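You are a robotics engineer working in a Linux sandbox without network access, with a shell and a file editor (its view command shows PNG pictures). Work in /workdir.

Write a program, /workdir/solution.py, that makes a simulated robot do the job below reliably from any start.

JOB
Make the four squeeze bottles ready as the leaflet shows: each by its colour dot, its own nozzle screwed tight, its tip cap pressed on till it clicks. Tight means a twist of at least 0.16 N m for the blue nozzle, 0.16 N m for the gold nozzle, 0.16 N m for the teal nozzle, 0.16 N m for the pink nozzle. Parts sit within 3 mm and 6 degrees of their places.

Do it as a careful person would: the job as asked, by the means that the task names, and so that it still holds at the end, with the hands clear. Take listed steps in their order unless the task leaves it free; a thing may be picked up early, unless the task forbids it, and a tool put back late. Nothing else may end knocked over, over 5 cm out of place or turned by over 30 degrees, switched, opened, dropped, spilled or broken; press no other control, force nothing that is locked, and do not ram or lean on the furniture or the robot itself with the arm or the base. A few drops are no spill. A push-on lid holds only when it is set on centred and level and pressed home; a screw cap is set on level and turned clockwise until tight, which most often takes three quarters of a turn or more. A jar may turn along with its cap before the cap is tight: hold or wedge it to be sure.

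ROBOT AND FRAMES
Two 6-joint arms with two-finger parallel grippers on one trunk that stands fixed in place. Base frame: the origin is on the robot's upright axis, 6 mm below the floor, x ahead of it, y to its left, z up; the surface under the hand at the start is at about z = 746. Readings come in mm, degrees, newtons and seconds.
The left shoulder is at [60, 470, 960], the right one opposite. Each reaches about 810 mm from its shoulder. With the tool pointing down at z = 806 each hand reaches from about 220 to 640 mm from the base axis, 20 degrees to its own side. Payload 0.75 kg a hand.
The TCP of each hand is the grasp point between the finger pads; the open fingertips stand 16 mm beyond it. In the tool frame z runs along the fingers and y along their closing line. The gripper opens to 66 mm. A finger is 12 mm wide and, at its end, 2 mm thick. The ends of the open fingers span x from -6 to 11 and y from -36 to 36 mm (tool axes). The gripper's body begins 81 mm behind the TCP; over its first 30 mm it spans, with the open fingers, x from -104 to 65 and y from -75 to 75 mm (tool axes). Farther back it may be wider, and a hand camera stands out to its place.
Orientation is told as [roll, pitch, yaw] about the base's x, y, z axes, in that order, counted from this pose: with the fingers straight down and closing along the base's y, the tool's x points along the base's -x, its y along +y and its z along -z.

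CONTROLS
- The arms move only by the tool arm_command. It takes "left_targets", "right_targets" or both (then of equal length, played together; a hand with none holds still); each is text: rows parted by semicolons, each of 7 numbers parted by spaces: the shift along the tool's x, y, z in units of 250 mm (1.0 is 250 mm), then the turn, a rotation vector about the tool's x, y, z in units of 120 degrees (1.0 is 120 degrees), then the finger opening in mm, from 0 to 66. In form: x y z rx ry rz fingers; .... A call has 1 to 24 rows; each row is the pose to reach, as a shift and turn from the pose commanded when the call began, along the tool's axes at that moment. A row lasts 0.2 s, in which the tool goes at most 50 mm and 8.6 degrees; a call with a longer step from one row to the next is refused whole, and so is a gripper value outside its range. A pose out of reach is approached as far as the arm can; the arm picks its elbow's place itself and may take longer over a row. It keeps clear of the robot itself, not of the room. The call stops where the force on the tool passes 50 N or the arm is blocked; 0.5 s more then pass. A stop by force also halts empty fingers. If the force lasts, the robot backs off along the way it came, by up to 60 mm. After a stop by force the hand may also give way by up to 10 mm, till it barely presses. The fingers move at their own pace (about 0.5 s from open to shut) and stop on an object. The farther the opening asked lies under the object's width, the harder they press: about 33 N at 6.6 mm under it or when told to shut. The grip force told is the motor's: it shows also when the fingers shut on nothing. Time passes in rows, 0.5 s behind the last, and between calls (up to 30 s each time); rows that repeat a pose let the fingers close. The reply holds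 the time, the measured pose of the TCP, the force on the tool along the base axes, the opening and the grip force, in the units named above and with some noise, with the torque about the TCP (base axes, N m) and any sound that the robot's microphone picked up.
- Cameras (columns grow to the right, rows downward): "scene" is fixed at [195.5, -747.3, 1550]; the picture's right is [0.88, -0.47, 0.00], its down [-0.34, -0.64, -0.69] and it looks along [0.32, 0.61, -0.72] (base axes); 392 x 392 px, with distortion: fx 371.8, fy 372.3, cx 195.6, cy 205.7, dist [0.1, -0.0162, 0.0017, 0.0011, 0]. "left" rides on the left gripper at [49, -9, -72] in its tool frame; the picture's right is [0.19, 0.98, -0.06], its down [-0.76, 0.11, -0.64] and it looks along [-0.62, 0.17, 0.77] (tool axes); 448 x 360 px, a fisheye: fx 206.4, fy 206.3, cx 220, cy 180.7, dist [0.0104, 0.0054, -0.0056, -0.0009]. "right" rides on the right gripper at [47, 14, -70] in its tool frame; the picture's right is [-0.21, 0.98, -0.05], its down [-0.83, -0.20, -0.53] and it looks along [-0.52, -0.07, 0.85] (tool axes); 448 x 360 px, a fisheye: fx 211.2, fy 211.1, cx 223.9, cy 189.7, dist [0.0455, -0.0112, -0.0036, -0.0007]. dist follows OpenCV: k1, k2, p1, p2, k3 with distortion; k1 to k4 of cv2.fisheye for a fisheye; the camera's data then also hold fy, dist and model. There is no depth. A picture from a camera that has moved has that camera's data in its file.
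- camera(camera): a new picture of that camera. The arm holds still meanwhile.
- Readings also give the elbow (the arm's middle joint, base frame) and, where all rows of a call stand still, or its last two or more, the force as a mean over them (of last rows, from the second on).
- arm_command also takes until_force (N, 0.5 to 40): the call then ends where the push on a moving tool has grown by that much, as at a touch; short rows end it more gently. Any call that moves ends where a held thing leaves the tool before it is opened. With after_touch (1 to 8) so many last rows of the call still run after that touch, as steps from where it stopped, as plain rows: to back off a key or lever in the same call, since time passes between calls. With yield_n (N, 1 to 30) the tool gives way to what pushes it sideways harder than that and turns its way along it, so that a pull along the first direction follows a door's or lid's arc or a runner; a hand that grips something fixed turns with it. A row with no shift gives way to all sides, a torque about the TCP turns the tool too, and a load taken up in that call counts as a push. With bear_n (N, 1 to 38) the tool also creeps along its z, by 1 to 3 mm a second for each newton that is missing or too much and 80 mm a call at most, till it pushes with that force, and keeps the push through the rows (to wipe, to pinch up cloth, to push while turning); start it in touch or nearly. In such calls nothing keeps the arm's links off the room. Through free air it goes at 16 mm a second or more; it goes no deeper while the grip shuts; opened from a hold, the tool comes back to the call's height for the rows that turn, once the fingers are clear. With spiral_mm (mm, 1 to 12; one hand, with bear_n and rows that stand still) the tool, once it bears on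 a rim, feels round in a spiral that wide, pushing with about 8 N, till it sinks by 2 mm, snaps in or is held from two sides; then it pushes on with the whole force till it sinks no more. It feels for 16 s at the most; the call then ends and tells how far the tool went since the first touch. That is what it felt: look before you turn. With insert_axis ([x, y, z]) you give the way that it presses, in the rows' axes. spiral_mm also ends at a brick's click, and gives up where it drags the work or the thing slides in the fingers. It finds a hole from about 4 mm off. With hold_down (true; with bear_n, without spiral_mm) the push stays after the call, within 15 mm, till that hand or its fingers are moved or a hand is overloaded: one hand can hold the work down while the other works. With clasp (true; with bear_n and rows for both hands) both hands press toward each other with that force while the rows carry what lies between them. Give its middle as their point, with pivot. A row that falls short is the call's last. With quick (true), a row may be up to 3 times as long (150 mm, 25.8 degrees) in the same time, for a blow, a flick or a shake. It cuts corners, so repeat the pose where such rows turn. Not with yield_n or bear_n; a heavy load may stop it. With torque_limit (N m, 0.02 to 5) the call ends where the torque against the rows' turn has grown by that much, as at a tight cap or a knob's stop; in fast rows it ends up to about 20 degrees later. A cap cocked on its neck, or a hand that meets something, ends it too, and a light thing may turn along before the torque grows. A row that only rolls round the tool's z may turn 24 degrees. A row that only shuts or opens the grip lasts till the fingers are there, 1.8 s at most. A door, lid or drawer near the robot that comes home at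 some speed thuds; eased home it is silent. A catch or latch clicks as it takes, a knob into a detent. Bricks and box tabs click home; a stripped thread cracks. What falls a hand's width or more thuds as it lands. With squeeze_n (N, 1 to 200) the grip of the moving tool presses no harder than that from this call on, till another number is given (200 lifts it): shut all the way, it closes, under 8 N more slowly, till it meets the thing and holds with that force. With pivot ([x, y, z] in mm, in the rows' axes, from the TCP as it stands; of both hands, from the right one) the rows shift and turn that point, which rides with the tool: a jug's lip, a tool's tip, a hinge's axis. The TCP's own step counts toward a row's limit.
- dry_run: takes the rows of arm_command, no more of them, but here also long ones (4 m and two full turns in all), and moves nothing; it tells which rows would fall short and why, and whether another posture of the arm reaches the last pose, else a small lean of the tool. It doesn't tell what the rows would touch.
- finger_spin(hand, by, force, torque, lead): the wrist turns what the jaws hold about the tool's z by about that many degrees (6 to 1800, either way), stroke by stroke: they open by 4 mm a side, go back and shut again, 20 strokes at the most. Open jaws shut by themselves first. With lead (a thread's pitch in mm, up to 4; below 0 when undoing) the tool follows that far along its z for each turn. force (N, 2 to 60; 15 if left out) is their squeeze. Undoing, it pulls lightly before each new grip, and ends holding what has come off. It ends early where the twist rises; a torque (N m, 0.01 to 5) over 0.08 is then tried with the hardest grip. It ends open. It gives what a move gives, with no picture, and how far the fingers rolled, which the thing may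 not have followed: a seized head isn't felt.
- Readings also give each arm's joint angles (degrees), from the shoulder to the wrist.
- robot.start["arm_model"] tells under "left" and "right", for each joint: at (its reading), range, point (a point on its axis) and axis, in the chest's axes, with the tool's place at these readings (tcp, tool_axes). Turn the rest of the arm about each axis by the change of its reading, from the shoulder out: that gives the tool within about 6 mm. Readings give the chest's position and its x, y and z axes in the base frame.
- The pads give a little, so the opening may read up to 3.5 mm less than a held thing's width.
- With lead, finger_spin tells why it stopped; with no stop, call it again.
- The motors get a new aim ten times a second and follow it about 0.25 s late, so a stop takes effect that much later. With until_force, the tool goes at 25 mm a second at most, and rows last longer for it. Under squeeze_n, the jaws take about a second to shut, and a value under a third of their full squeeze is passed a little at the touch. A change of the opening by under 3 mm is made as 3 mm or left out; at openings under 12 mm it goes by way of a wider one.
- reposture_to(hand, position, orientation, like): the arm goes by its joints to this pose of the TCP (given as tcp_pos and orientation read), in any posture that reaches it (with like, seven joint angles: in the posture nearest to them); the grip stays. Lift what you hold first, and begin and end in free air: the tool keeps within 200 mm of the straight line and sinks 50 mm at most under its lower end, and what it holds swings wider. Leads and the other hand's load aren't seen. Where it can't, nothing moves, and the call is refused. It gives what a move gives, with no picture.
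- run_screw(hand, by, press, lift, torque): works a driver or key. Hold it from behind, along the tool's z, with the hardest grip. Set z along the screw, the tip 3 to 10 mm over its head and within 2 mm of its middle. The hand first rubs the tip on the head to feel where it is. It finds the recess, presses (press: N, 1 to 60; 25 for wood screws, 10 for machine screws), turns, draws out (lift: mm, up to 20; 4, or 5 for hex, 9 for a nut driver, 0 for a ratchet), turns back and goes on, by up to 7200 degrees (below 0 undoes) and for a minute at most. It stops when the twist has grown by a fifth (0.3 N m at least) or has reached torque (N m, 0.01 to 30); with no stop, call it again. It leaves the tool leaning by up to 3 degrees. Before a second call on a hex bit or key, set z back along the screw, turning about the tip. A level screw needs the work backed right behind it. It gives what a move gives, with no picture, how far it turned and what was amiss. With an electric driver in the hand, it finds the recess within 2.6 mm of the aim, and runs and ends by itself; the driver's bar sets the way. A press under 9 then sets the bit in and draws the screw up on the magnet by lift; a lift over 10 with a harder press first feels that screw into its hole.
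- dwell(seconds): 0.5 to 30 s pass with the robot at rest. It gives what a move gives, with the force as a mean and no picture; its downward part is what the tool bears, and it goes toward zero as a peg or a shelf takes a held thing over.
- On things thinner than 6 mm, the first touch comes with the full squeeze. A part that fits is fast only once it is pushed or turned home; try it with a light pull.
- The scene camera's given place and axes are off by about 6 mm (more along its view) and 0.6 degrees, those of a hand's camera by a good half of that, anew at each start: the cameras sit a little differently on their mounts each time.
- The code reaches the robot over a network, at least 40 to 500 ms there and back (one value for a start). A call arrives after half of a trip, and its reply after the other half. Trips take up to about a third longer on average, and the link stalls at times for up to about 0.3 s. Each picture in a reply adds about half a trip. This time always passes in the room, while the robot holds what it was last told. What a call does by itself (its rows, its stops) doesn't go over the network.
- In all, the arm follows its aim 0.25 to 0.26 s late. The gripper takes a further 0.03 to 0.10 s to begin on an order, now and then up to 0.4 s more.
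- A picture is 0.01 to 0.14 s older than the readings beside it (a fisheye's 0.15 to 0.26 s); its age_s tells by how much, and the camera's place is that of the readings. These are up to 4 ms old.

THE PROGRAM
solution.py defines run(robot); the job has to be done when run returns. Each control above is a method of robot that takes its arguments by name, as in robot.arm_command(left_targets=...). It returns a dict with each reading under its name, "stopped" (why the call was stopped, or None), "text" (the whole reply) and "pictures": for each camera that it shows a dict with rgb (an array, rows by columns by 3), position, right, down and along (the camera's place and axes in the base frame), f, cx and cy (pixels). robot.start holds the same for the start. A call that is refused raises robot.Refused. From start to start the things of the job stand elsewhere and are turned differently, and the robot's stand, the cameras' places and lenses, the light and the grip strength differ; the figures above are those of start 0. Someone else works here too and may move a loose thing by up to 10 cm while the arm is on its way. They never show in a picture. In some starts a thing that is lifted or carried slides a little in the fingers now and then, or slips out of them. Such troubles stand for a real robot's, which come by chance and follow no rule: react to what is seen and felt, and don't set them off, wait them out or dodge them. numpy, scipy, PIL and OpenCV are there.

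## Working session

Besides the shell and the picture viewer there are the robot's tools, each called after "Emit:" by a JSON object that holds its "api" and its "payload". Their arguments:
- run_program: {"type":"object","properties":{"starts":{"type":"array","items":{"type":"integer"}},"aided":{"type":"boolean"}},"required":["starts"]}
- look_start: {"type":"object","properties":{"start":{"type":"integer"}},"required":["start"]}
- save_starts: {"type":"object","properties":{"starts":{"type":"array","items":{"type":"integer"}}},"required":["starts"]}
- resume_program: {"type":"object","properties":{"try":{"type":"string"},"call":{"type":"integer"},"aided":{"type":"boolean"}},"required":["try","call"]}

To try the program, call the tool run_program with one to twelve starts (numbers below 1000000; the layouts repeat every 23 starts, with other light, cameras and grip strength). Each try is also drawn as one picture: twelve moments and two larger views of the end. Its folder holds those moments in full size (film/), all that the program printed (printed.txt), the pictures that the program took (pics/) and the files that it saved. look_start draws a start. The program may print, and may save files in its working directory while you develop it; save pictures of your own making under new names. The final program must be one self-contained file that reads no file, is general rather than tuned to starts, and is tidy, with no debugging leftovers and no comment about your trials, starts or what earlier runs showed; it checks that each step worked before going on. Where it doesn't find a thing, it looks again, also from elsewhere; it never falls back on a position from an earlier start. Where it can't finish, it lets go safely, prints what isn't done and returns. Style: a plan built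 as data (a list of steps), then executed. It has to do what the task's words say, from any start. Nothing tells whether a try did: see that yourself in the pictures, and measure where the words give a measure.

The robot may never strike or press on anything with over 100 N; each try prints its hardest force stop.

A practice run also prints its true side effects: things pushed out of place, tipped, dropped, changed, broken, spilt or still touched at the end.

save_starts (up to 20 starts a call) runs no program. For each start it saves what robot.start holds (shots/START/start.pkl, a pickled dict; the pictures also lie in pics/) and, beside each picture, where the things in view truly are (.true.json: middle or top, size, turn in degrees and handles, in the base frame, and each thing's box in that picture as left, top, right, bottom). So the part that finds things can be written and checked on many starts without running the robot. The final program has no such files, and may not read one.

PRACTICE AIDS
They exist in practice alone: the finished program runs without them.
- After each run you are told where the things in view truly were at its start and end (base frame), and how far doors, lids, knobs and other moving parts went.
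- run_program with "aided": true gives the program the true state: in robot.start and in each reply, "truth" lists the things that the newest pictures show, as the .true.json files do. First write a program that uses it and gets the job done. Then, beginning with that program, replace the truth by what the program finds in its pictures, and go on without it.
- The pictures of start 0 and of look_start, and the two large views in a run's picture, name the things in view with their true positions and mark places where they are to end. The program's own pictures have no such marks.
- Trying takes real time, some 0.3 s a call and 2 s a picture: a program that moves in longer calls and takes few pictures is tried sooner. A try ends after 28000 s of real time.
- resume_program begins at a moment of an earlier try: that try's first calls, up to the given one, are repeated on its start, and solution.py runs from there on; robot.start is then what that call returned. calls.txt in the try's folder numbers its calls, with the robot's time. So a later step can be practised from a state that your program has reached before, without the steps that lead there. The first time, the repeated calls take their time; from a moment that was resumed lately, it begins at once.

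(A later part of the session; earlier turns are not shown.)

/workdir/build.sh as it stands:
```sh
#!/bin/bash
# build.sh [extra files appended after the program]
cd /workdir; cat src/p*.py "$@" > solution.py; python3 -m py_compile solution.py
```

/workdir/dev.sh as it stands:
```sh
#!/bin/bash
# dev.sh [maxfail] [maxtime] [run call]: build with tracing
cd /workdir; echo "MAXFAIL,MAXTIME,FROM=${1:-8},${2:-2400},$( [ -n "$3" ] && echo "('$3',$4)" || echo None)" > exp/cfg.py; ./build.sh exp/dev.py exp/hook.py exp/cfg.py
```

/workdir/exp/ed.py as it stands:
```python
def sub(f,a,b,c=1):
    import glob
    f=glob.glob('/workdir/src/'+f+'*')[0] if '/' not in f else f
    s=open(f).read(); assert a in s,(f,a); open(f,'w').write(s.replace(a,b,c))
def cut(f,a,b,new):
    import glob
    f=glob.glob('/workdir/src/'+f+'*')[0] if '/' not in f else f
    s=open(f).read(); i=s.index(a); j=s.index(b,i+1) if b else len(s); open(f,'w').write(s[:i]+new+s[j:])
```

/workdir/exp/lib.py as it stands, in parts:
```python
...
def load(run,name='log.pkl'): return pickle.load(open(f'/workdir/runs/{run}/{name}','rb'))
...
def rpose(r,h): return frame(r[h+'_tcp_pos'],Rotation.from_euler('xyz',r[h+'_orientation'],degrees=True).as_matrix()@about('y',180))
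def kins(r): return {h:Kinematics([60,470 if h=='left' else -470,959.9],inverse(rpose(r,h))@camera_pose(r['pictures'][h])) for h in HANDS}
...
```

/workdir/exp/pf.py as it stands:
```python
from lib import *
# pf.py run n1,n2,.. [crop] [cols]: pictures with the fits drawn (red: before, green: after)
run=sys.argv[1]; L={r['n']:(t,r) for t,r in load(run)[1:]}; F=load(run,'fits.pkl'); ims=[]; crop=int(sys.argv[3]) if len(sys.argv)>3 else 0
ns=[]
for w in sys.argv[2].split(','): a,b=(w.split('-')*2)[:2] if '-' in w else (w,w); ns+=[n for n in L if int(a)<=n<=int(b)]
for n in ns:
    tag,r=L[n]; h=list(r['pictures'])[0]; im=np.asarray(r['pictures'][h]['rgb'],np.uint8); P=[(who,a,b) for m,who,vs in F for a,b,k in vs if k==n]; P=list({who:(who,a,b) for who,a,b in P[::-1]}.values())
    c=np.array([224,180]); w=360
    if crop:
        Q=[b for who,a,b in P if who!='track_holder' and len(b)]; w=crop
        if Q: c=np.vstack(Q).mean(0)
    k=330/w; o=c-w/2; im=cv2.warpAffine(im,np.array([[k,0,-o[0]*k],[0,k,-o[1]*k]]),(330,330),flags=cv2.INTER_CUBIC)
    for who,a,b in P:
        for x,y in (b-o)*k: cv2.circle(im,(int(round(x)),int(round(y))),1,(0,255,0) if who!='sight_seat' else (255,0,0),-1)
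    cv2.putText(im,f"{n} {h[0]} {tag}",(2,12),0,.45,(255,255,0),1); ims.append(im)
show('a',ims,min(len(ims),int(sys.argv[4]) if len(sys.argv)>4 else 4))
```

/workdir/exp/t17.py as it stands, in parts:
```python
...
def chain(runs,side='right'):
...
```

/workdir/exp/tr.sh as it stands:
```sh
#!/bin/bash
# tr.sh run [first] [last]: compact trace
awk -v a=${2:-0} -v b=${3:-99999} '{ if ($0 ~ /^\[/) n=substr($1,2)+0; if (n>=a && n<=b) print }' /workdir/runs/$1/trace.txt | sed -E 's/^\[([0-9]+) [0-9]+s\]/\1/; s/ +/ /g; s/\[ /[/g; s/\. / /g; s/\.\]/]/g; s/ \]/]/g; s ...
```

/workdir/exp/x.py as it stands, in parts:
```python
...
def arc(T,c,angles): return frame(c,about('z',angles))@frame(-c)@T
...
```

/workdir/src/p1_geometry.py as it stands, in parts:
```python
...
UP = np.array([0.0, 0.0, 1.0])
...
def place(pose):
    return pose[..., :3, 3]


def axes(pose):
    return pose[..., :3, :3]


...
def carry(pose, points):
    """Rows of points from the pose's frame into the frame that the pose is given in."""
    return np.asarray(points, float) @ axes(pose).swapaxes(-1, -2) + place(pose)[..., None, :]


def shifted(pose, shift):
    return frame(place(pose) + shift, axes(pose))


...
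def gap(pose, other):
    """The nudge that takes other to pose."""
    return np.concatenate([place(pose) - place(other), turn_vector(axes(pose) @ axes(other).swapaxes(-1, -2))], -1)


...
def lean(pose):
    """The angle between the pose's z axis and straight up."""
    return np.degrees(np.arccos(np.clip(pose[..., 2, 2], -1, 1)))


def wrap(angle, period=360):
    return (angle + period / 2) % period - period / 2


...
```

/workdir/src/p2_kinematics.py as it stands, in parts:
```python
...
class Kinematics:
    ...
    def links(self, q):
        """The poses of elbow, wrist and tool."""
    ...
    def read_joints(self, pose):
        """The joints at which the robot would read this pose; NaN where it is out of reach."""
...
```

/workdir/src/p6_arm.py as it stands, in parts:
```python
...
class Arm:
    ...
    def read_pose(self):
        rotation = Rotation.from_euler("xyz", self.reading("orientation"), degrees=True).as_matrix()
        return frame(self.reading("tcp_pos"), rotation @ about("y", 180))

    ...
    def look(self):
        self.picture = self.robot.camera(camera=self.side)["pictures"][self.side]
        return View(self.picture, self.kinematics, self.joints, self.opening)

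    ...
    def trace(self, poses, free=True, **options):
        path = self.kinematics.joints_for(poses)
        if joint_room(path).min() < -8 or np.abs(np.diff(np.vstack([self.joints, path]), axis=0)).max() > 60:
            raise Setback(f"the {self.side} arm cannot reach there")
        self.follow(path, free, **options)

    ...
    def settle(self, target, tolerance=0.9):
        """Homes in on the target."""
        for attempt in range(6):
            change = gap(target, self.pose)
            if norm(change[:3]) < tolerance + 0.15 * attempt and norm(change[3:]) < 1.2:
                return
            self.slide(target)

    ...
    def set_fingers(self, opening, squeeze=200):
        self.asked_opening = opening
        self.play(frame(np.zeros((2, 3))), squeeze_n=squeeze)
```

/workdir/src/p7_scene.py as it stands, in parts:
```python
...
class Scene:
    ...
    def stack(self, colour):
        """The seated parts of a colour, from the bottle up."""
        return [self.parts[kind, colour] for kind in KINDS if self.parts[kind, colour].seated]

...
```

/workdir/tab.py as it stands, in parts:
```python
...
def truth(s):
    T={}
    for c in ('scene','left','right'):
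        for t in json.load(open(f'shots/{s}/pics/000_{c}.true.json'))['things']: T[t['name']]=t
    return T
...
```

View /workdir/v/a.png

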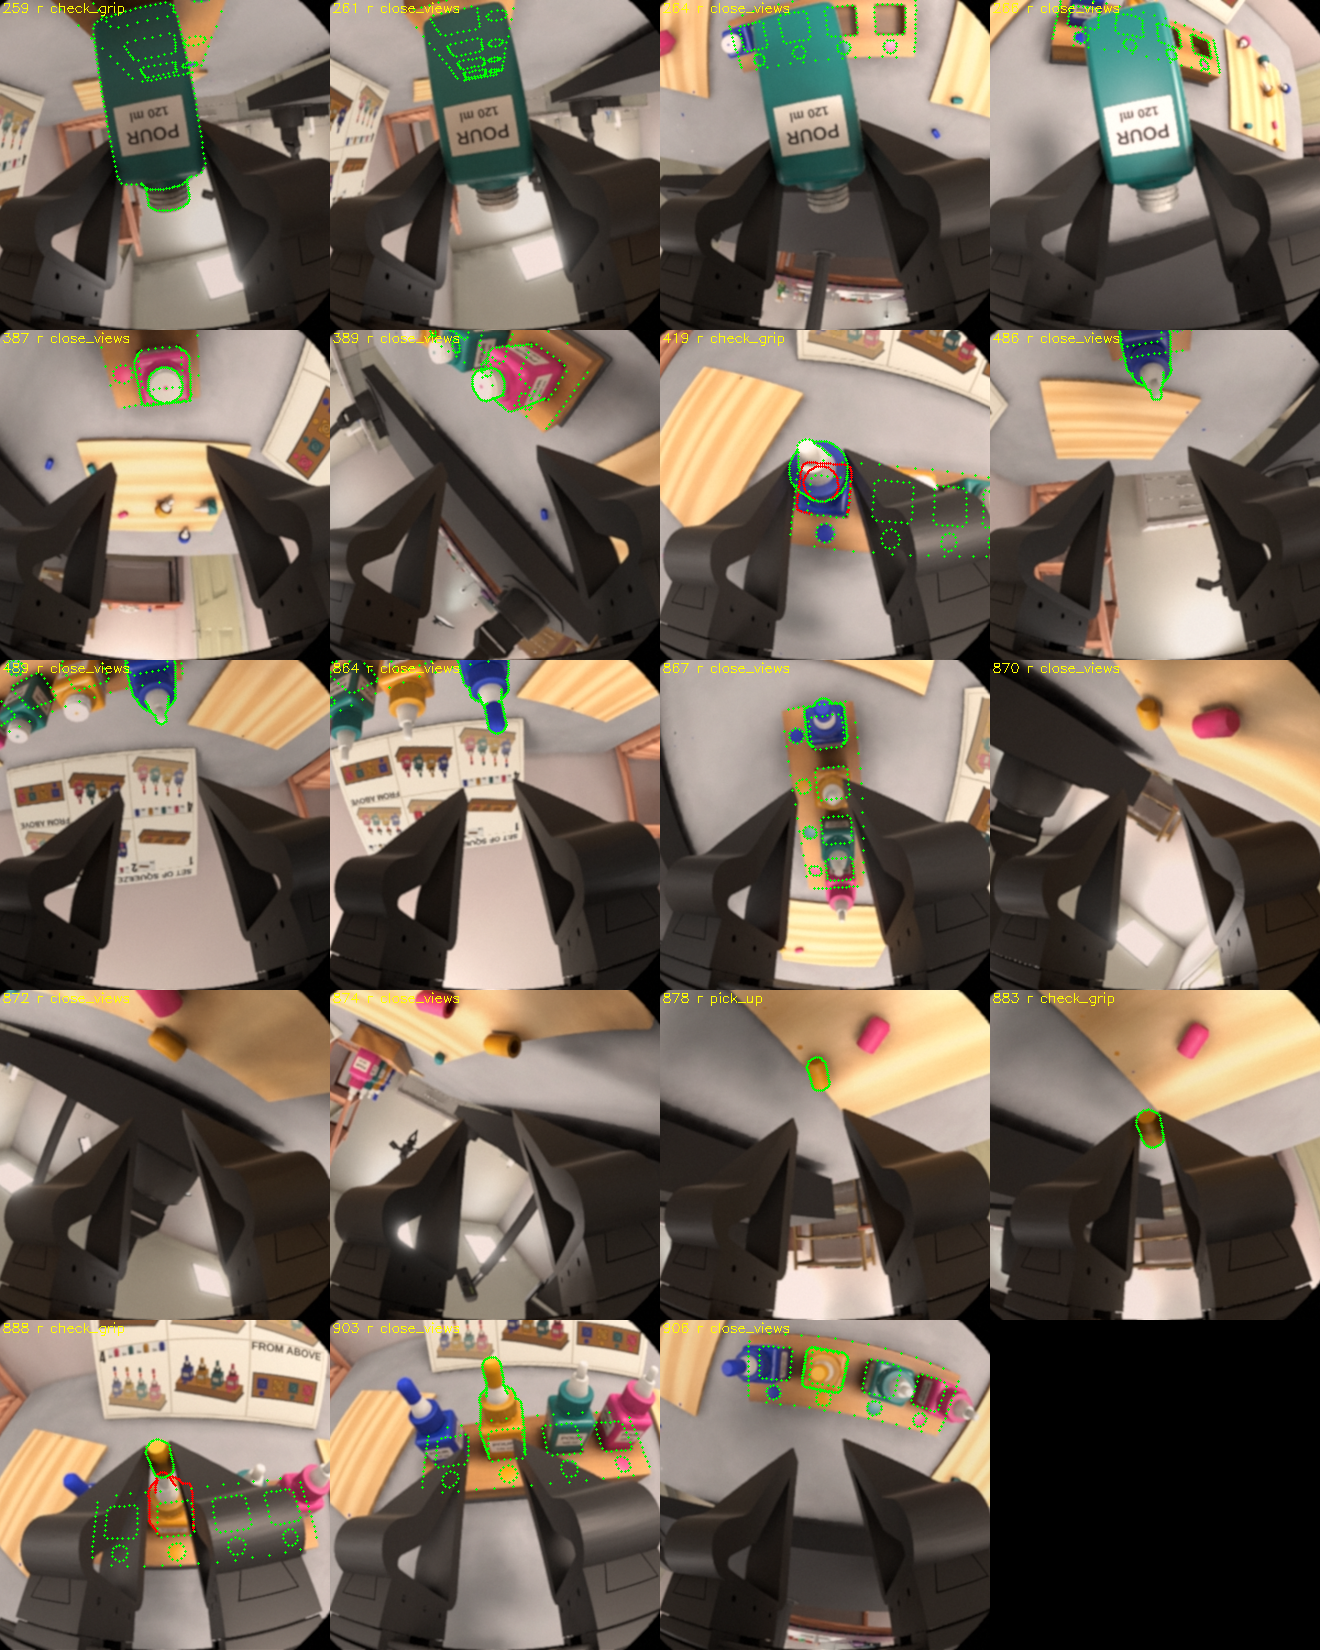

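```bash
cd /workdir/exp; python3 - <<'E'
from lib import *
for n,k,kw,r in load('028_start5','moves.pkl'):
    if 455<=n<=482:
        rows=np.array([x.split() for x in kw.get('left_targets','0 0 0 0 0 0 0').split(';')],float)*([250]*3+[120]*3+[1]); R=axes(rpose(r,'left'))
        print(n,r['t'],len(rows),r['left_tcp_pos'],r['left_contact_force'],r['left_ft_torque'],r['left_grip_width'],(np.diff(np.vstack([np.zeros(3),rows[:3,3:6]@R0.T]),axis=0).round(1).tolist() if 'torque_limit' in kw else '')); R0=R
E
cd ..; cat > solution.py <<'E'
import pickle,numpy as np
from scipy.spatial.transform import Rotation as Ro
def run(robot):
    M={n:kw for n,k,kw,r in pickle.load(open('/workdir/runs/028_start5/moves.pkl','rb'))}
    rows=np.array([x.split() for x in M[463]['left_targets'].split(';')],float); P=[np.eye(4)]
    for r in rows: T=np.eye(4); T[:3,3]=r[:3]*250; T[:3,:3]=Ro.from_rotvec(r[3:6]*120,degrees=True).as_matrix(); P.append(T)
    robot.camera(camera='left')
    for a,b in zip([P[0]]+P[:7],P[:8]):
        D=np.linalg.inv(a)@b; r=robot.arm_command(left_targets=' '.join('%.6f'%x for x in [*D[:3,3]/250,*Ro.from_matrix(D[:3,:3]).as_rotvec(degrees=True)/120,0]))
        T={t['name']:t for t in r['truth']}; print(r['left_tcp_pos'],r['left_orientation'],r['left_contact_force'],r['left_ft_torque'],[(T[n]['centre'][2],T[n]['yaw'],T[n]['tilt']) for n in('blue nozzle','blue squeeze bottle')])
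E
```

```text
455 904.7 1 [332.6, 468.6, 1025.8] [6.5, -1.1, 2.9] [0.05, 0.08, -0.01] 53.4 
456 906.4 1 [332.6, 468.6, 1025.8] [6.1, -1.1, 2.6] [0.02, 0.03, 0.0] 53.4 
457 907.4 1 [332.6, 468.6, 1025.8] [5.1, -0.2, 2.9] [0.05, 0.03, -0.02] 53.4 
458 911.5 1 [332.6, 468.6, 1025.8] [6.0, -0.7, 2.8] [0.07, 0.08, -0.03] 53.4 [[0.0, 0.0, 0.0]]
459 913.0 1 [332.6, 468.6, 1025.8] [5.3, -0.3, 3.5] [0.04, 0.03, 0.01] 53.4 
460 917.3 1 [332.6, 468.6, 1025.8] [4.9, -0.6, 3.0] [0.05, 0.06, -0.01] 53.4 
461 919.0 1 [332.6, 468.6, 1025.8] [5.4, -1.3, 2.8] [0.02, 0.09, -0.01] 53.4 
462 919.8 1 [332.6, 468.6, 1025.8] [5.1, -1.4, 4.0] [0.06, 0.05, -0.02] 53.4 
463 920.9 1 [332.5, 468.6, 1025.8] [0.9, -0.2, -0.1] [0.01, 0.11, -0.02] 53.4 [[0.0, 0.0, 0.0]]
464 922.1 1 [332.6, 468.6, 1025.8] [0.2, -1.1, 0.5] [0.02, 0.13, -0.01] 53.4 
465 923.0 1 [332.6, 468.6, 1025.8] [-0.4, -1.0, 1.1] [0.03, 0.16, -0.05] 53.4 
466 924.0 1 [332.6, 468.6, 1025.8] [-0.4, 0.1, 0.0] [0.01, 0.16, -0.04] 53.4 
467 925.0 1 [332.6, 468.6, 1025.8] [0.3, -1.4, 0.1] [0.07, 0.12, -0.03] 53.4 
468 926.5 1 [332.6, 468.6, 1025.8] [0.7, -1.1, 0.6] [0.05, 0.1, -0.02] 53.4 
469 927.3 1 [332.6, 468.6, 1025.8] [0.3, 0.0, -0.2] [0.03, 0.16, -0.01] 53.4 
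470 932.1 1 [332.6, 468.6, 1025.8] [0.2, -1.1, -0.4] [0.03, 0.15, 0.0] 53.4 [[0.0, 0.0, 0.0]]
471 933.4 1 [332.6, 468.6, 1025.8] [-0.3, -0.6, 0.1] [0.02, 0.15, -0.06] 53.4 
472 935.0 1 [332.6, 468.6, 1025.8] [-0.6, -0.5, 0.6] [0.07, 0.15, -0.02] 53.4 
473 936.6 1 [332.6, 468.6, 1025.8] [-0.1, -0.7, 0.8] [-0.02, 0.14, -0.01] 53.4 
474 937.5 1 [332.6, 468.6, 1025.8] [-0.3, -1.2, 0.3] [0.01, 0.15, 0.0] 53.4 
475 939.0 1 [332.6, 468.6, 1025.8] [0.9, -1.4, 0.2] [-0.01, 0.14, 0.0] 53.4 [[0.0, 0.0, 0.0]]
476 940.2 1 [332.6, 468.6, 1025.8] [0.5, -0.9, 0.3] [0.0, 0.12, 0.0] 53.4 
477 941.1 1 [332.6, 468.6, 1025.8] [0.9, 0.6, 0.2] [0.0, 0.15, -0.05] 53.4 
478 942.5 1 [332.6, 468.6, 1025.8] [0.4, -0.4, 1.1] [0.03, 0.15, -0.03] 53.4 
479 944.2 1 [332.6, 468.6, 1025.8] [0.1, -1.2, 0.8] [0.02, 0.14, -0.04] 53.4 
480 945.0 1 [332.6, 468.6, 1025.8] [0.5, -0.5, 0.3] [0.02, 0.13, 0.01] 53.4 
481 946.3 1 [332.6, 468.6, 1025.8] [0.2, -0.9, 0.1] [0.04, 0.15, -0.01] 53.4 [[0.0, 0.0, 0.0]]
482 947.6 1 [332.6, 468.6, 1025.8] [-0.3, -0.8, 1.2] [0.02, 0.11, -0.03] 53.4 
```

Emit:
{"api": "resume_program", "payload": {"try": "028_start5", "call": 462, "aided": true}}

```text
start 5: the program crashed; ended at 920 s after 0 calls; force stops 0; side effects: sq bottle blue is still touched; sq nozzle blue is still touched; picture: runs/029_start5/film.png
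truly, at the start (base frame, mm): squeeze bottle holder middle [467.0, -100.0, 769.0], turned -93.0 degrees; blue squeeze bottle middle [509.0, 341.0, 807.0], turned -178.0 degrees; gold squeeze bottle middle [608.0, 135.0, 807.0], turned 152.0 degrees; teal squeeze bottle middle [407.0, 131.0, 797.0], turned -53.0 degrees; pink squeeze bottle middle [549.0, 200.0, 807.0], turned 22.0 degrees; blue nozzle middle [462.0, -557.0, 773.0], turned 78.0 degrees; gold nozzle middle [437.0, -435.0, 773.0], turned 49.0 degrees; teal nozzle middle [508.0, -457.0, 773.0], turned -179.0 degrees; pink nozzle middle [543.0, -369.0, 773.0], turned 131.0 degrees; blue tip cap middle [257.0, -300.0, 755.0], turned 39.0 degrees; gold tip cap middle [297.0, -454.0, 765.0], turned 66.0 degrees; teal tip cap middle [334.0, -327.0, 765.0], turned -98.0 degrees; pink tip cap middle [341.0, -457.0, 765.0], turned 34.0 degrees; nozzle board middle [428.0, -430.0, 754.0], turned -103.0 degrees; bottle board middle [576.0, 216.0, 754.0], turned -118.0 degrees
truly, at the end (base frame, mm): squeeze bottle holder middle [467.0, -100.0, 769.0], turned -94.0 degrees; blue squeeze bottle middle [481.0, -3.0, 809.0], turned -95.0 degrees; gold squeeze bottle middle [477.0, -69.0, 809.0], turned 86.0 degrees; teal squeeze bottle middle [472.0, -134.0, 809.0], turned 86.0 degrees; pink squeeze bottle middle [470.0, -199.0, 809.0], turned -4.0 degrees; blue nozzle middle [481.0, -3.0, 869.0], turned -142.0 degrees; gold nozzle middle [437.0, -435.0, 773.0], turned 56.0 degrees; teal nozzle middle [508.0, -457.0, 773.0], turned 177.0 degrees; pink nozzle middle [543.0, -369.0, 773.0], turned 131.0 degrees; blue tip cap middle [257.0, -300.0, 755.0], turned 39.0 degrees; gold tip cap middle [297.0,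 -454.0, 765.0], turned 127.0 degrees; teal tip cap middle [334.0, -327.0, 765.0], turned -125.0 degrees; pink tip cap middle [341.0, -457.0, 765.0], turned 95.0 degrees; bottle board middle [576.0, 216.0, 754.0], turned -118.0 degrees; bottle rack leaflet middle [754.0, -173.0, 882.0], turned -104.0 degrees; nozzle board middle [428.0, -430.0, 754.0], turned -103.0 degrees
Traceback (most recent call last):
  File "solution.py", line 5, in run
    rows=np.array([x.split() for x in M[463]['left_targets'].split(';')],float); P=[np.eye(4)]
                                      ~~~~~~^^^^^^^^^^^^^^^^
KeyError: 'left_targets'
```

```bash
cd /workdir/exp; python3 - <<'E'
from lib import *
for n,k,kw,r in load('028_start5','moves.pkl'):
    if 455<=n<=482:
        rows=np.array([x.split() for x in kw.get('right_targets','0 0 0 0 0 0 0').split(';')],float)*([250]*3+[120]*3+[1]); R=axes(rpose(r,'right'))
        if n in(456,457,458,461,462,463,468,469,470,473,474,475,479,480,481): print(n,len(rows),r['right_tcp_pos'],r['right_contact_force'],r['right_ft_torque'],r['right_grip_width'],(np.diff(np.vstack([np.zeros(3),rows[:3,3:6]@R0.T]),axis=0).round(1).tolist() if 'torque_limit' in kw else ''))
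        R0=R
    if n==462: print(r['right_joint angles'],180-lean(rpose(r,'right')))
E
cd ..; sed -i 's/left/right/g' solution.py
```

```text
456 2 [484.3, -7.9, 868.7] [-16.0, -13.1, -0.6] [0.11, -0.12, -0.08] 28.1 
457 1 [484.3, -7.9, 868.7] [7.3, 5.3, -0.7] [-0.08, 0.19, 0.14] 28.1 
458 17 [478.6, -7.3, 859.9] [-9.7, -15.6, 0.3] [0.3, -0.27, 0.13] 28.1 [[-0.3, -0.2, -7.0], [-0.3, 0.3, -6.6], [-0.3, 0.3, -6.6]]
461 2 [484.6, -7.0, 867.4] [-4.0, -3.6, 5.2] [0.09, -0.12, -0.06] 28.5 
462 1 [484.5, -7.0, 867.6] [4.6, 3.1, -1.1] [0.23, -0.18, -0.06] 28.5 
[38.5, 53.9, 0.0, 46.5, 32.0, 67.3, -70.9] 33.03438279413612
463 17 [483.6, -7.4, 872.2] [-16.0, -11.0, -1.2] [0.0, -0.17, -0.06] 28.5 [[-0.8, -0.2, -6.7], [-0.3, 0.3, -6.6], [-0.3, 0.3, -6.6]]
468 2 [483.6, -7.8, 867.9] [-15.4, -11.9, -0.1] [0.05, -0.19, -0.09] 28.1 
469 1 [483.0, -7.6, 868.2] [-5.3, -3.7, -5.6] [0.28, -0.17, -0.15] 28.1 
470 13 [483.4, -8.1, 866.0] [11.4, 8.6, -2.0] [0.07, 0.12, 0.08] 28.1 [[0.1, -0.2, -2.3], [-0.1, 0.1, -2.0], [-0.1, 0.1, -2.0]]
473 2 [484.0, -8.0, 867.6] [-4.2, -4.5, 2.3] [-0.05, 0.12, 0.04] 28.5 
474 1 [483.3, -7.5, 867.6] [-5.2, -4.3, -6.2] [0.29, -0.19, -0.07] 28.5 
475 17 [482.9, -7.5, 869.0] [-11.9, -9.2, -1.3] [0.08, -0.22, -0.08] 28.5 [[-0.2, -0.0, -6.6], [-0.3, 0.3, -6.6], [-0.3, 0.3, -6.6]]
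479 2 [484.8, -7.9, 867.3] [-2.0, -1.1, 4.3] [-0.03, 0.2, 0.12] 27.6 
480 1 [484.6, -8.0, 867.3] [-0.1, 0.4, -2.3] [0.32, -0.25, -0.09] 27.6 
481 13 [482.7, -7.0, 872.6] [-15.0, -11.3, -1.9] [0.04, -0.14, -0.12] 27.6 [[-0.1, -0.1, -2.3], [-0.1, 0.1, -2.0], [-0.1, 0.1, -2.0]]
```

Emit:
{"api": "resume_program", "payload": {"try": "028_start5", "call": 462, "aided": true}}

```text
start 5: the program ran to its end; ended at 927 s after 9 calls; force stops 0; side effects: sq bottle blue is still touched; sq nozzle blue is still touched; picture: runs/030_start5/film.png
truly, at the start (base frame, mm): squeeze bottle holder middle [467.0, -100.0, 769.0], turned -93.0 degrees; blue squeeze bottle middle [509.0, 341.0, 807.0], turned -178.0 degrees; gold squeeze bottle middle [608.0, 135.0, 807.0], turned 152.0 degrees; teal squeeze bottle middle [407.0, 131.0, 797.0], turned -53.0 degrees; pink squeeze bottle middle [549.0, 200.0, 807.0], turned 22.0 degrees; blue nozzle middle [462.0, -557.0, 773.0], turned 78.0 degrees; gold nozzle middle [437.0, -435.0, 773.0], turned 49.0 degrees; teal nozzle middle [508.0, -457.0, 773.0], turned -179.0 degrees; pink nozzle middle [543.0, -369.0, 773.0], turned 131.0 degrees; blue tip cap middle [257.0, -300.0, 755.0], turned 39.0 degrees; gold tip cap middle [297.0, -454.0, 765.0], turned 66.0 degrees; teal tip cap middle [334.0, -327.0, 765.0], turned -98.0 degrees; pink tip cap middle [341.0, -457.0, 765.0], turned 34.0 degrees; nozzle board middle [428.0, -430.0, 754.0], turned -103.0 degrees; bottle board middle [576.0, 216.0, 754.0], turned -118.0 degrees
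truly, at the end (base frame, mm): squeeze bottle holder middle [467.0, -100.0, 769.0], turned -94.0 degrees; blue squeeze bottle middle [481.0, -3.0, 809.0], turned -96.0 degrees; gold squeeze bottle middle [477.0, -69.0, 809.0], turned 86.0 degrees; teal squeeze bottle middle [472.0, -134.0, 809.0], turned 86.0 degrees; pink squeeze bottle middle [470.0, -199.0, 809.0], turned -4.0 degrees; blue nozzle middle [482.0, -3.0, 869.0], turned 175.0 degrees; gold nozzle middle [437.0, -435.0, 773.0], turned 56.0 degrees; teal nozzle middle [508.0, -457.0, 773.0], turned 177.0 degrees; pink nozzle middle [543.0, -369.0, 773.0], turned 131.0 degrees; blue tip cap middle [257.0, -300.0, 755.0], turned 39.0 degrees; gold tip cap middle [297.0, -454.0, 765.0], turned 127.0 degrees; teal tip cap middle [334.0, -327.0, 765.0], turned -125.0 degrees; pink tip cap middle [341.0, -457.0, 765.0], turned 95.0 degrees; bottle board middle [576.0, 216.0, 754.0], turned -118.0 degrees; bottle rack leaflet middle [754.0, -173.0, 882.0], turned -104.0 degrees; nozzle board middle [428.0, -430.0, 754.0], turned -103.0 degrees
[484.4, -7.3, 867.2] [1.6, -32.9, 99.5] [2.5, 1.7, -1.3] [0.15, -0.14, -0.09] [(869.0, -142.0, 0), (809.0, -95.0, 0)]
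[484.1, -7.4, 866.9] [1.2, -32.4, 94.1] [15.4, 11.8, -2.7] [0.01, 0.07, 0.3] [(869.0, -147.0, 0), (809.0, -96.0, 0)]
[483.9, -7.6, 866.7] [1.4, -32.1, 87.3] [14.7, 11.9, -1.8] [-0.01, 0.13, 0.31] [(869.0, -154.0, 0), (809.0, -96.0, 0)]
[483.8, -8.1, 866.2] [1.7, -31.9, 80.8] [14.7, 11.1, -1.7] [-0.26, 0.12, 0.27] [(869.0, -160.0, 0), (809.0, -96.0, 0)]
[483.5, -8.0, 865.6] [1.9, -31.4, 74.3] [11.8, 9.9, -0.7] [-0.26, 0.17, 0.36] [(869.0, -166.0, 0), (809.0, -96.0, 0)]
[483.5, -8.4, 864.9] [2.0, -30.9, 67.5] [12.1, 11.2, -1.7] [-0.15, 0.22, 0.27] [(869.0, -172.0, 0), (809.0, -96.0, 0)]
[482.9, -8.7, 864.6] [2.1, -30.4, 61.1] [11.7, 11.0, -1.0] [-0.15, 0.22, 0.33] [(869.0, -179.0, 0), (809.0, -96.0, 0)]
[482.9, -8.8, 863.7] [2.4, -29.9, 53.9] [10.1, 9.0, -1.6] [-0.09, 0.04, 0.12] [(869.0, 175.0, 0), (809.0, -96.0, 0)]
```

```bash
cd /workdir && cp runs/028_start5/state436.pkl runs/028_start5/state462.pkl && cat > exp/e3.py <<'E'
FROM=('028_start5',462)
def body(robot,S,sc):
    a=S.arms[1]; p=sc.parts[Nozzle,'blue']; a.aim=None; a.asked_opening=0; T=a.pose; c=carry(T,[[1.7,0,8.5]])[0]
    def st(step,lim,sweep=20,sink=1.5,off=0):
        a.set_fingers(43); a.settle(shifted(T,off)); a.set_fingers(0,20); P=a.pose; y=robot.truth['blue nozzle']['yaw']
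        ang=np.arange(step,sweep+.1,step); a.trace(shifted(arc(T,c,-ang),off-np.minimum(ang/10,1)[:,None]*sink*UP),False,torque_limit=lim); t=robot.truth
        print(step,lim,sink,np.round(off),'|',(a.reply['stopped'] or '')[11:17],gap(a.pose,P).round().astype(int)[[0,1,2,5]],wrap(t['blue nozzle']['yaw']-y),t['blue nozzle']['centre'][2],t['blue squeeze bottle']['yaw'],t['blue squeeze bottle']['tilt'])
    a.look()
    for lim in (.22,.22,.08,.08,.03,.03): st(2,lim,14)
    for lim in (.08,.08,.03,.03): st(2,lim,14,0)
    for lim in (.08,.03,.03): st(.7,lim,10)
    for lim in (.08,.08,.03,.03): st(6.5,lim,33,0)
    for off in ([3,0,0],[-3,0,0],[0,3,0],[0,-3,0]): st(2,.08,14,0,np.array(off))
E
./build.sh exp/dev.py exp/x.py exp/e3.py
```

```text
(no output)
```

Emit:
{"api": "resume_program", "payload": {"try": "028_start5", "call": 462, "aided": true}}

```text
start 5: the program ran to its end; ended at 1102 s after 143 calls; force stops 0; side effects: sq bottle blue is still touched; sq nozzle blue is still touched; picture: runs/031_start5/film.png
truly, at the start (base frame, mm): squeeze bottle holder middle [467.0, -100.0, 769.0], turned -93.0 degrees; blue squeeze bottle middle [509.0, 341.0, 807.0], turned -178.0 degrees; gold squeeze bottle middle [608.0, 135.0, 807.0], turned 152.0 degrees; teal squeeze bottle middle [407.0, 131.0, 797.0], turned -53.0 degrees; pink squeeze bottle middle [549.0, 200.0, 807.0], turned 22.0 degrees; blue nozzle middle [462.0, -557.0, 773.0], turned 78.0 degrees; gold nozzle middle [437.0, -435.0, 773.0], turned 49.0 degrees; teal nozzle middle [508.0, -457.0, 773.0], turned -179.0 degrees; pink nozzle middle [543.0, -369.0, 773.0], turned 131.0 degrees; blue tip cap middle [257.0, -300.0, 755.0], turned 39.0 degrees; gold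 tip cap middle [297.0, -454.0, 765.0], turned 66.0 degrees; teal tip cap middle [334.0, -327.0, 765.0], turned -98.0 degrees; pink tip cap middle [341.0, -457.0, 765.0], turned 34.0 degrees; nozzle board middle [428.0, -430.0, 754.0], turned -103.0 degrees; bottle board middle [576.0, 216.0, 754.0], turned -118.0 degrees
truly, at the end (base frame, mm): squeeze bottle holder middle [464.0, -101.0, 769.0], turned -95.0 degrees; blue squeeze bottle middle [481.0, -4.0, 814.0], turned -97.0 degrees; gold squeeze bottle middle [475.0, -70.0, 809.0], turned 85.0 degrees; teal squeeze bottle middle [468.0, -134.0, 809.0], turned 84.0 degrees; pink squeeze bottle middle [463.0, -199.0, 809.0], turned -5.0 degrees; blue nozzle middle [480.0, -4.0, 873.0], turned 87.0 degrees; gold nozzle middle [437.0, -435.0, 773.0], turned 56.0 degrees; teal nozzle middle [508.0, -457.0, 773.0], turned 177.0 degrees; pink nozzle middle [543.0, -369.0, 773.0], turned 131.0 degrees; blue tip cap middle [257.0, -300.0, 755.0], turned 39.0 degrees; gold tip cap middle [297.0, -454.0, 765.0], turned 127.0 degrees; teal tip cap middle [334.0, -327.0, 765.0], turned -125.0 degrees; pink tip cap middle [341.0, -457.0, 765.0], turned 95.0 degrees; bottle board middle [576.0, 216.0, 754.0], turned -118.0 degrees; bottle rack leaflet middle [754.0, -173.0, 882.0], turned -104.0 degrees; nozzle board middle [428.0, -430.0, 754.0], turned -103.0 degrees
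2 0.22 1.5 0 |  [  0   0   0 -13] -13.0 869.0 -96.0 0
2 0.22 1.5 0 | row 3  [-2  0 -3 -4] -3.0 870.0 -96.0 0
2 0.08 1.5 0 |  [  0   0   0 -14] -14.0 869.0 -96.0 0
2 0.08 1.5 0 |  [ -1   0  -3 -14] -14.0 869.0 -96.0 0
2 0.03 1.5 0 | row 3  [-1  0  5 -2] -1.0 873.0 -95.0 0
2 0.03 1.5 0 | row 7  [ -2  -1   1 -11] -11.0 870.0 -95.0 0
2 0.08 0 0 | row 3  [-1  0  5 -2] -2.0 874.0 -95.0 0
2 0.08 0 0 | row 3  [-1 -1  4 -4] -4.0 873.0 -95.0 0
2 0.03 0 0 | row 3  [-1 -1  5 -3] -3.0 874.0 -96.0 0
2 0.03 0 0 | row 3  [ 0  0  5 -1] -2.0 874.0 -95.0 0
0.7 0.08 1.5 0 | row 7  [-1  0  0 -3] -3.0 869.0 -96.0 0
0.7 0.03 1.5 0 | row 3  [-2 -1  0 -1] -1.0 869.0 -95.0 0
0.7 0.03 1.5 0 | row 3  [ 0  0  3 -1] -2.0 871.0 -95.0 0
6.5 0.08 0 0 | row 3  [ 0  1  5 -5] -4.0 874.0 -92.0 0
6.5 0.08 0 0 | row 3  [-2 -2  5 -6] -4.0 874.0 -92.0 0
6.5 0.03 0 0 | row 3  [-1  0  6 -5] -6.0 874.0 -92.0 0
6.5 0.03 0 0 |  [ -1  -1   0 -32] -32.0 868.0 -95.0 0
2 0.08 0 [3 0 0] |  [ -1  -1   0 -13] -12.0 868.0 -98.0 1
2 0.08 0 [-3  0  0] | row 3  [-2 -1  4 -3] -3.0 872.0 -97.0 1
2 0.08 0 [0 3 0] |  [  0   0   0 -14] -14.0 868.0 -97.0 1
2 0.08 0 [ 0 -3  0] | row 3  [-2  0  5 -1] -1.0 873.0 -97.0 0
n 605
```

```bash
cd /workdir/exp; cat > t19.py <<'E'
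from lib import *
np.set_printoptions(formatter={'float':lambda x:'%5.2f'%x})
def tau(K,r,h):
    q=K.read_joints(rpose(r,h)); J=gap(K.read_pose(q+.01*np.eye(6)),K.read_pose(q))/np.radians(.01)*[1e-3,1e-3,1e-3,*[np.radians(1)]*3]
    return J@np.r_[r[h+'_contact_force'],r[h+'_ft_torque']]
if __name__=='__main__':
  for run in sys.argv[1:]:
    K=kins(load(run)[0][1]); M=load(run,'moves.pkl')
    for (_,_,_,b),(n,k,kw,r) in zip(M,M[1:]):
        if 'torque_limit' in kw:
            h='left' if 'left_targets' in kw else 'right'
            print(n,kw['torque_limit'],'%6s'%(r['stopped'] or '')[11:17],'Mz %5.2f'%b[h+'_ft_torque'][2],tau(K[h],b,h)[[0,3,4,5]],'' if r['stopped'] else '-> %5.2f %s'%(r[h+'_ft_torque'][2],tau(K[h],r,h)[[0,3,4,5]]))
E
python3 t19.py 031_start5 028_start5
```

```text
468 0.22        Mz -0.05 [-1.70  0.11 -3.04 -0.09] ->  0.17 [-1.19  0.45 -3.56 -0.13]
474 0.22 row 3  Mz -0.09 [-0.70 -0.19 -1.21  0.01] 
481 0.08        Mz  0.09 [-3.02  0.18 -4.08  0.00] ->  0.17 [-1.72  0.17 -2.71 -0.04]
487 0.08        Mz  0.04 [-1.72 -0.07 -2.60 -0.00] ->  0.18 [-1.34  0.21 -2.83 -0.09]
492 0.03 row 3  Mz -0.07 [-0.87 -0.05 -1.22 -0.06] 
499 0.03 row 7  Mz  0.07 [-1.96  0.36 -3.74 -0.01] 
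505 0.08 row 3  Mz  0.09 [-1.80  0.05 -2.35  0.00] 
511 0.08 row 3  Mz -0.15 [ 0.66 -0.51  0.93 -0.00] 
518 0.03 row 3  Mz  0.05 [-1.79  0.32 -3.10  0.06] 
527 0.03 row 3  Mz  0.01 [-1.38  0.32 -2.71 -0.01] 
535 0.08 row 7  Mz  0.10 [-2.68  0.33 -4.14  0.03] 
542 0.03 row 3  Mz -0.13 [-0.56  0.04 -1.42 -0.04] 
553 0.03 row 3  Mz -0.12 [-0.37 -0.61 -0.20 -0.14] 
563 0.08 row 3  Mz  0.03 [-0.52  0.32 -1.38 -0.00] 
569 0.08 row 3  Mz  0.12 [-1.90  0.27 -4.15 -0.06] 
577 0.03 row 3  Mz  0.14 [-2.28  0.29 -4.07 -0.02] 
584 0.03        Mz  0.09 [-1.90  0.39 -4.08 -0.02] ->  0.08 [-1.48  0.19 -3.61 -0.05]
589 0.08        Mz  0.07 [-2.50  0.16 -4.10 -0.01] ->  0.24 [-1.57  0.11 -3.16 -0.16]
594 0.08 row 3  Mz  0.01 [-1.73  0.10 -2.89 -0.00] 
600 0.08        Mz  0.04 [-1.19  0.02 -1.86 -0.00] ->  0.15 [-2.33  0.05 -3.67 -0.08]
605 0.08 row 3  Mz  0.13 [-2.13  0.35 -3.99 -0.02] 
448 0.08        Mz -0.04 [-0.32 -0.01  0.03 -0.00] ->  0.11 [-2.09 -0.04  3.60 -0.01]
453 0.08        Mz -0.10 [-0.46 -0.35  0.09 -0.03] ->  0.13 [-1.61  0.14  3.44  0.02]
458 0.08        Mz  0.14 [-0.99  0.05 -1.49 -0.01] ->  0.13 [-1.91 -0.04  3.19  0.04]
463 0.08 row 3  Mz -0.06 [-0.87 -0.00 -1.32 -0.07] 
470 0.22        Mz -0.15 [ 0.74 -0.43  1.11  0.01] ->  0.08 [-1.55  0.09 -2.39  0.00]
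475 0.08 row 3  Mz -0.07 [ 0.52 -0.59  1.19 -0.07] 
481 0.22 row 4  Mz -0.09 [ 0.13 -0.05 -0.32 -0.09] 
508 0.08        Mz  0.12 [-2.04  0.22 -3.55  0.07] ->  0.11 [-1.78 -0.09  3.46 -0.01]
514 0.08 row 16 Mz  0.07 [-1.30 -0.03 -2.55  0.01] 
524 0.22 row 4  Mz -0.06 [-0.11 -0.08 -0.47 -0.03] 
583 0.08        Mz -0.07 [-0.72 -0.11 -1.11  0.01] ->  0.06 [-0.42  0.10  3.14 -0.02]
588 0.08        Mz  0.04 [-0.81  0.03 -2.24 -0.03] ->  0.04 [-0.16  0.22  3.14 -0.00]
593 0.08        Mz -0.03 [-0.08  0.11 -0.89 -0.03] ->  0.03 [-0.82 -0.19  1.86 -0.02]
599 0.08        Mz  0.03 [-0.50  0.40 -3.99  0.02] ->  0.08 [-1.16 -0.28  3.39 -0.06]
604 0.08        Mz -0.04 [-0.69 -0.05 -1.59  0.03] ->  0.08 [-0.84 -0.02  2.92 -0.05]
610 0.08 row 11 Mz  0.04 [-0.63  0.06 -2.44 -0.03] 
616 0.22 row 5  Mz -0.03 [-0.20  0.03 -1.47 -0.02] 
669 0.08        Mz -0.01 [-0.05 -0.14  0.72 -0.00] ->  0.08 [-0.13 -0.03 -3.29 -0.08]
675 0.08        Mz  0.04 [-0.30 -0.23 -3.19 -0.03] ->  0.06 [-0.45 -0.02 -3.01 -0.05]
686 0.08        Mz  0.05 [-0.43 -0.11 -1.89 -0.04] ->  0.06 [-0.21 -0.09 -0.56 -0.08]
696 0.08        Mz  0.04 [-0.33  0.10 -2.25 -0.03] ->  0.01 [ 0.39  0.24 -2.29 -0.02]
705 0.08        Mz  0.02 [ 0.55  0.18 -0.43 -0.01] ->  0.08 [ 0.22  0.14 -2.94 -0.07]
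712 0.08 row 3  Mz -0.01 [-0.31 -0.03 -1.02  0.02] 
722 0.22 row 6  Mz  0.03 [ 0.08  0.01  1.92 -0.01] 
772 0.08        Mz  0.01 [-0.09 -0.19  0.90 -0.02] ->  0.08 [ 0.22 -0.02 -2.96 -0.08]
778 0.08        Mz -0.01 [ 0.17 -0.04 -0.75 -0.01] ->  0.09 [-0.41 -0.16 -2.25 -0.08]
786 0.08        Mz  0.01 [ 0.07  0.03 -1.55  0.01] ->  0.02 [-0.19  0.01 -2.55 -0.02]
795 0.08        Mz  0.03 [-0.66 -0.27 -2.47 -0.02] ->  0.08 [-0.58 -0.25 -2.11 -0.07]
804 0.08        Mz  0.02 [-0.69 -0.32  0.01 -0.03] ->  0.10 [-0.06 -0.13 -1.20 -0.11]
810 0.08 row 3  Mz -0.02 [ 0.45  0.24 -0.97  0.01] 
818 0.22 row 13 Mz  0.02 [-0.37 -0.30  0.95 -0.03] 
```

```bash
cd /workdir && python3 - <<'E'
exec(open('/workdir/exp/ed.py').read())
cut('/workdir/exp/e3.py','    for lim in (.22,.22',None,'''    for z in (4,4,4,4,4,4,2,2,2,-2,-2,-2,4,4): st(2,.05,14,0,z*UP)
''')
E
./build.sh exp/dev.py exp/x.py exp/e3.py
```

```text
(no output)
```

Emit:
{"api": "resume_program", "payload": {"try": "028_start5", "call": 462, "aided": true}}

```text
start 5: the program ran to its end; ended at 1054 s after 93 calls; force stops 0; side effects: sq nozzle blue is still touched; picture: runs/032_start5/film.png
truly, at the start (base frame, mm): squeeze bottle holder middle [467.0, -100.0, 769.0], turned -93.0 degrees; blue squeeze bottle middle [509.0, 341.0, 807.0], turned -178.0 degrees; gold squeeze bottle middle [608.0, 135.0, 807.0], turned 152.0 degrees; teal squeeze bottle middle [407.0, 131.0, 797.0], turned -53.0 degrees; pink squeeze bottle middle [549.0, 200.0, 807.0], turned 22.0 degrees; blue nozzle middle [462.0, -557.0, 773.0], turned 78.0 degrees; gold nozzle middle [437.0, -435.0, 773.0], turned 49.0 degrees; teal nozzle middle [508.0, -457.0, 773.0], turned -179.0 degrees; pink nozzle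 middle [543.0, -369.0, 773.0], turned 131.0 degrees; blue tip cap middle [257.0, -300.0, 755.0], turned 39.0 degrees; gold tip cap middle [297.0, -454.0, 765.0], turned 66.0 degrees; teal tip cap middle [334.0, -327.0, 765.0], turned -98.0 degrees; pink tip cap middle [341.0, -457.0, 765.0], turned 34.0 degrees; nozzle board middle [428.0, -430.0, 754.0], turned -103.0 degrees; bottle board middle [576.0, 216.0, 754.0], turned -118.0 degrees
truly, at the end (base frame, mm): squeeze bottle holder middle [467.0, -100.0, 769.0], turned -94.0 degrees; blue squeeze bottle middle [481.0, -4.0, 809.0], turned -94.0 degrees; gold squeeze bottle middle [477.0, -69.0, 809.0], turned 86.0 degrees; teal squeeze bottle middle [472.0, -134.0, 809.0], turned 86.0 degrees; pink squeeze bottle middle [470.0, -199.0, 809.0], turned -4.0 degrees; blue nozzle middle [481.0, -4.0, 868.0], turned 65.0 degrees; gold nozzle middle [437.0, -435.0, 773.0], turned 56.0 degrees; teal nozzle middle [508.0, -457.0, 773.0], turned 177.0 degrees; pink nozzle middle [543.0, -369.0, 773.0], turned 131.0 degrees; blue tip cap middle [257.0, -300.0, 755.0], turned 39.0 degrees; gold tip cap middle [297.0, -454.0, 765.0], turned 127.0 degrees; teal tip cap middle [334.0, -327.0, 765.0], turned -125.0 degrees; pink tip cap middle [341.0, -457.0, 765.0], turned 95.0 degrees; bottle board middle [576.0, 216.0, 754.0], turned -118.0 degrees; bottle rack leaflet middle [754.0, -173.0, 882.0], turned -104.0 degrees; nozzle board middle [428.0, -430.0, 754.0], turned -103.0 degrees
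2 0.05 0 [0. 0. 4.] |  [  0   0   0 -13] -14.0 869.0 -96.0 0
2 0.05 0 [0. 0. 4.] |  [ -1  -1  -4 -14] -13.0 869.0 -96.0 0
2 0.05 0 [0. 0. 4.] |  [ -1   0   0 -13] -14.0 869.0 -96.0 0
2 0.05 0 [0. 0. 4.] |  [ -1   0   0 -14] -14.0 869.0 -96.0 0
2 0.05 0 [0. 0. 4.] |  [ -1   0   0 -14] -14.0 869.0 -96.0 0
2 0.05 0 [0. 0. 4.] |  [ -1   0   0 -13] -14.0 868.0 -94.0 0
2 0.05 0 [0. 0. 2.] |  [ -1   0   0 -14] -13.0 868.0 -94.0 1
2 0.05 0 [0. 0. 2.] |  [ -1   0   0 -14] -14.0 868.0 -94.0 1
2 0.05 0 [0. 0. 2.] |  [ -1  -1   0 -14] -14.0 868.0 -94.0 0
2 0.05 0 [-0. -0. -2.] | row 3  [-2  0  5 -3] -2.0 873.0 -95.0 0
2 0.05 0 [-0. -0. -2.] | row 3  [-1 -1  3 -1] -1.0 872.0 -95.0 0
2 0.05 0 [-0. -0. -2.] | row 4  [-1 -1  5 -2] -2.0 873.0 -95.0 0
2 0.05 0 [0. 0. 4.] |  [  0   1   0 -14] -14.0 868.0 -96.0 0
2 0.05 0 [0. 0. 4.] |  [ -2  -2   0 -14] -14.0 868.0 -94.0 1
n 555
```

```bash
cd /workdir
cd exp; cat > t20.py <<'E'
from t17 import *
def data(runs,side):
    n,q,d,tau=chain(runs,side); K=kins(load(runs[0][0])[0][1])[side]
    e,w,t=K.links(q); mass=place(w)+100*t[...,:3,2]
    H=[(K.shoulder,e[...,:3,1],500),(place(e),e[...,:3,1],300),(place(w),w[...,:3,2],100),(place(w),w[...,:3,1],100)]
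    ld=np.stack([np.cross(mass-a,x)[...,2]/l for a,x,l in H],-1); ld=np.c_[0*n,ld,0*n]
    return n[1:],np.diff(q,axis=0),d[1:],ld[1:],np.diff(n)
if __name__=='__main__':
  for runs,side in (([('013_start5',123),('028_start5',999)],'right'),([('013_start5',123),('028_start5',999)],'left')):
    n,dq,d,ld,dn=data(runs,side)
    for j in range(6):
        k=(np.abs(dq[:,j])>[.15,.3,.4,.8,.4,.8][j])&(np.abs(dq).max(1)<12); w=np.sign(dq[k,j]); out=[]
        for A in (np.c_[w,w*0+1],np.c_[w,w*0+1,ld[k,j]],np.c_[w,w*0+1,ld[k,j],w*abs(ld[k,j])]):
            c=np.linalg.lstsq(A,d[k,j],rcond=None)[0]; r=A@c-d[k,j]; out.append('%s sd %.2f ac %.1f'%(c,1.48*np.median(abs(r)),np.corrcoef(r[1:],r[:-1])[0,1]))
        print(j,k.sum(),*out)
E
python3 t20.py
```

```text
0 53 [0.07 0.01] sd 0.10 ac 0.4 [0.07 0.01 0.  ] sd 0.10 ac 0.4 [0.07 0.01 0.   0.  ] sd 0.10 ac 0.4
1 152 [ 0.98 -1.3 ] sd 0.33 ac 0.1 [ 0.98 -0.7  -0.61] sd 0.29 ac 0.0 [ 1.2  -0.77 -0.53 -0.22] sd 0.27 ac 0.0
2 133 [ 0.31 -0.39] sd 0.29 ac 0.1 [ 0.31  0.05 -0.47] sd 0.29 ac 0.1 [ 0.3   0.05 -0.47  0.01] sd 0.28 ac 0.1
3 56 [0.13 0.02] sd 0.26 ac -0.2 [ 0.13  0.05 -0.26] sd 0.24 ac -0.3 [ 0.14  0.05 -0.26 -0.01] sd 0.24 ac -0.3
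4 152 [0.11 0.02] sd 0.28 ac 0.2 [ 0.11  0.   -0.22] sd 0.28 ac 0.2 [ 0.09  0.   -0.24  0.12] sd 0.29 ac 0.2
5 70 [ 0.14 -0.11] sd 0.26 ac -0.2 [ 0.14 -0.11  0.  ] sd 0.26 ac -0.2 [ 0.14 -0.11  0.    0.  ] sd 0.26 ac -0.2
0 8 [0.16 0.07] sd 0.09 ac 0.1 [0.16 0.07 0.  ] sd 0.09 ac 0.1 [0.16 0.07 0.   0.  ] sd 0.09 ac 0.1
1 29 [ 0.86 -1.33] sd 0.43 ac -0.4 [ 1.01  0.83 -2.16] sd 0.45 ac -0.1 [-0.77  0.05 -1.5   1.73] sd 0.41 ac 0.1
2 25 [ 0.26 -0.59] sd 0.31 ac 0.4 [ 0.29  1.22 -1.83] sd 0.29 ac 0.3 [ 0.5   1.2  -1.81 -0.21] sd 0.30 ac 0.3
3 10 [0.24 0.04] sd 0.16 ac -0.1 [ 0.15 -0.01 -0.51] sd 0.14 ac 0.3 [ 0.14 -0.01 -0.51  0.01] sd 0.14 ac 0.3
4 30 [0.11 0.08] sd 0.29 ac -0.1 [ 0.11  0.09 -0.07] sd 0.30 ac -0.0 [ 0.33  0.02  0.24 -0.95] sd 0.32 ac 0.0
5 12 [0.19 0.02] sd 0.17 ac 0.6 [0.19 0.02 0.  ] sd 0.17 ac 0.6 [0.19 0.02 0.   0.  ] sd 0.17 ac 0.6
```

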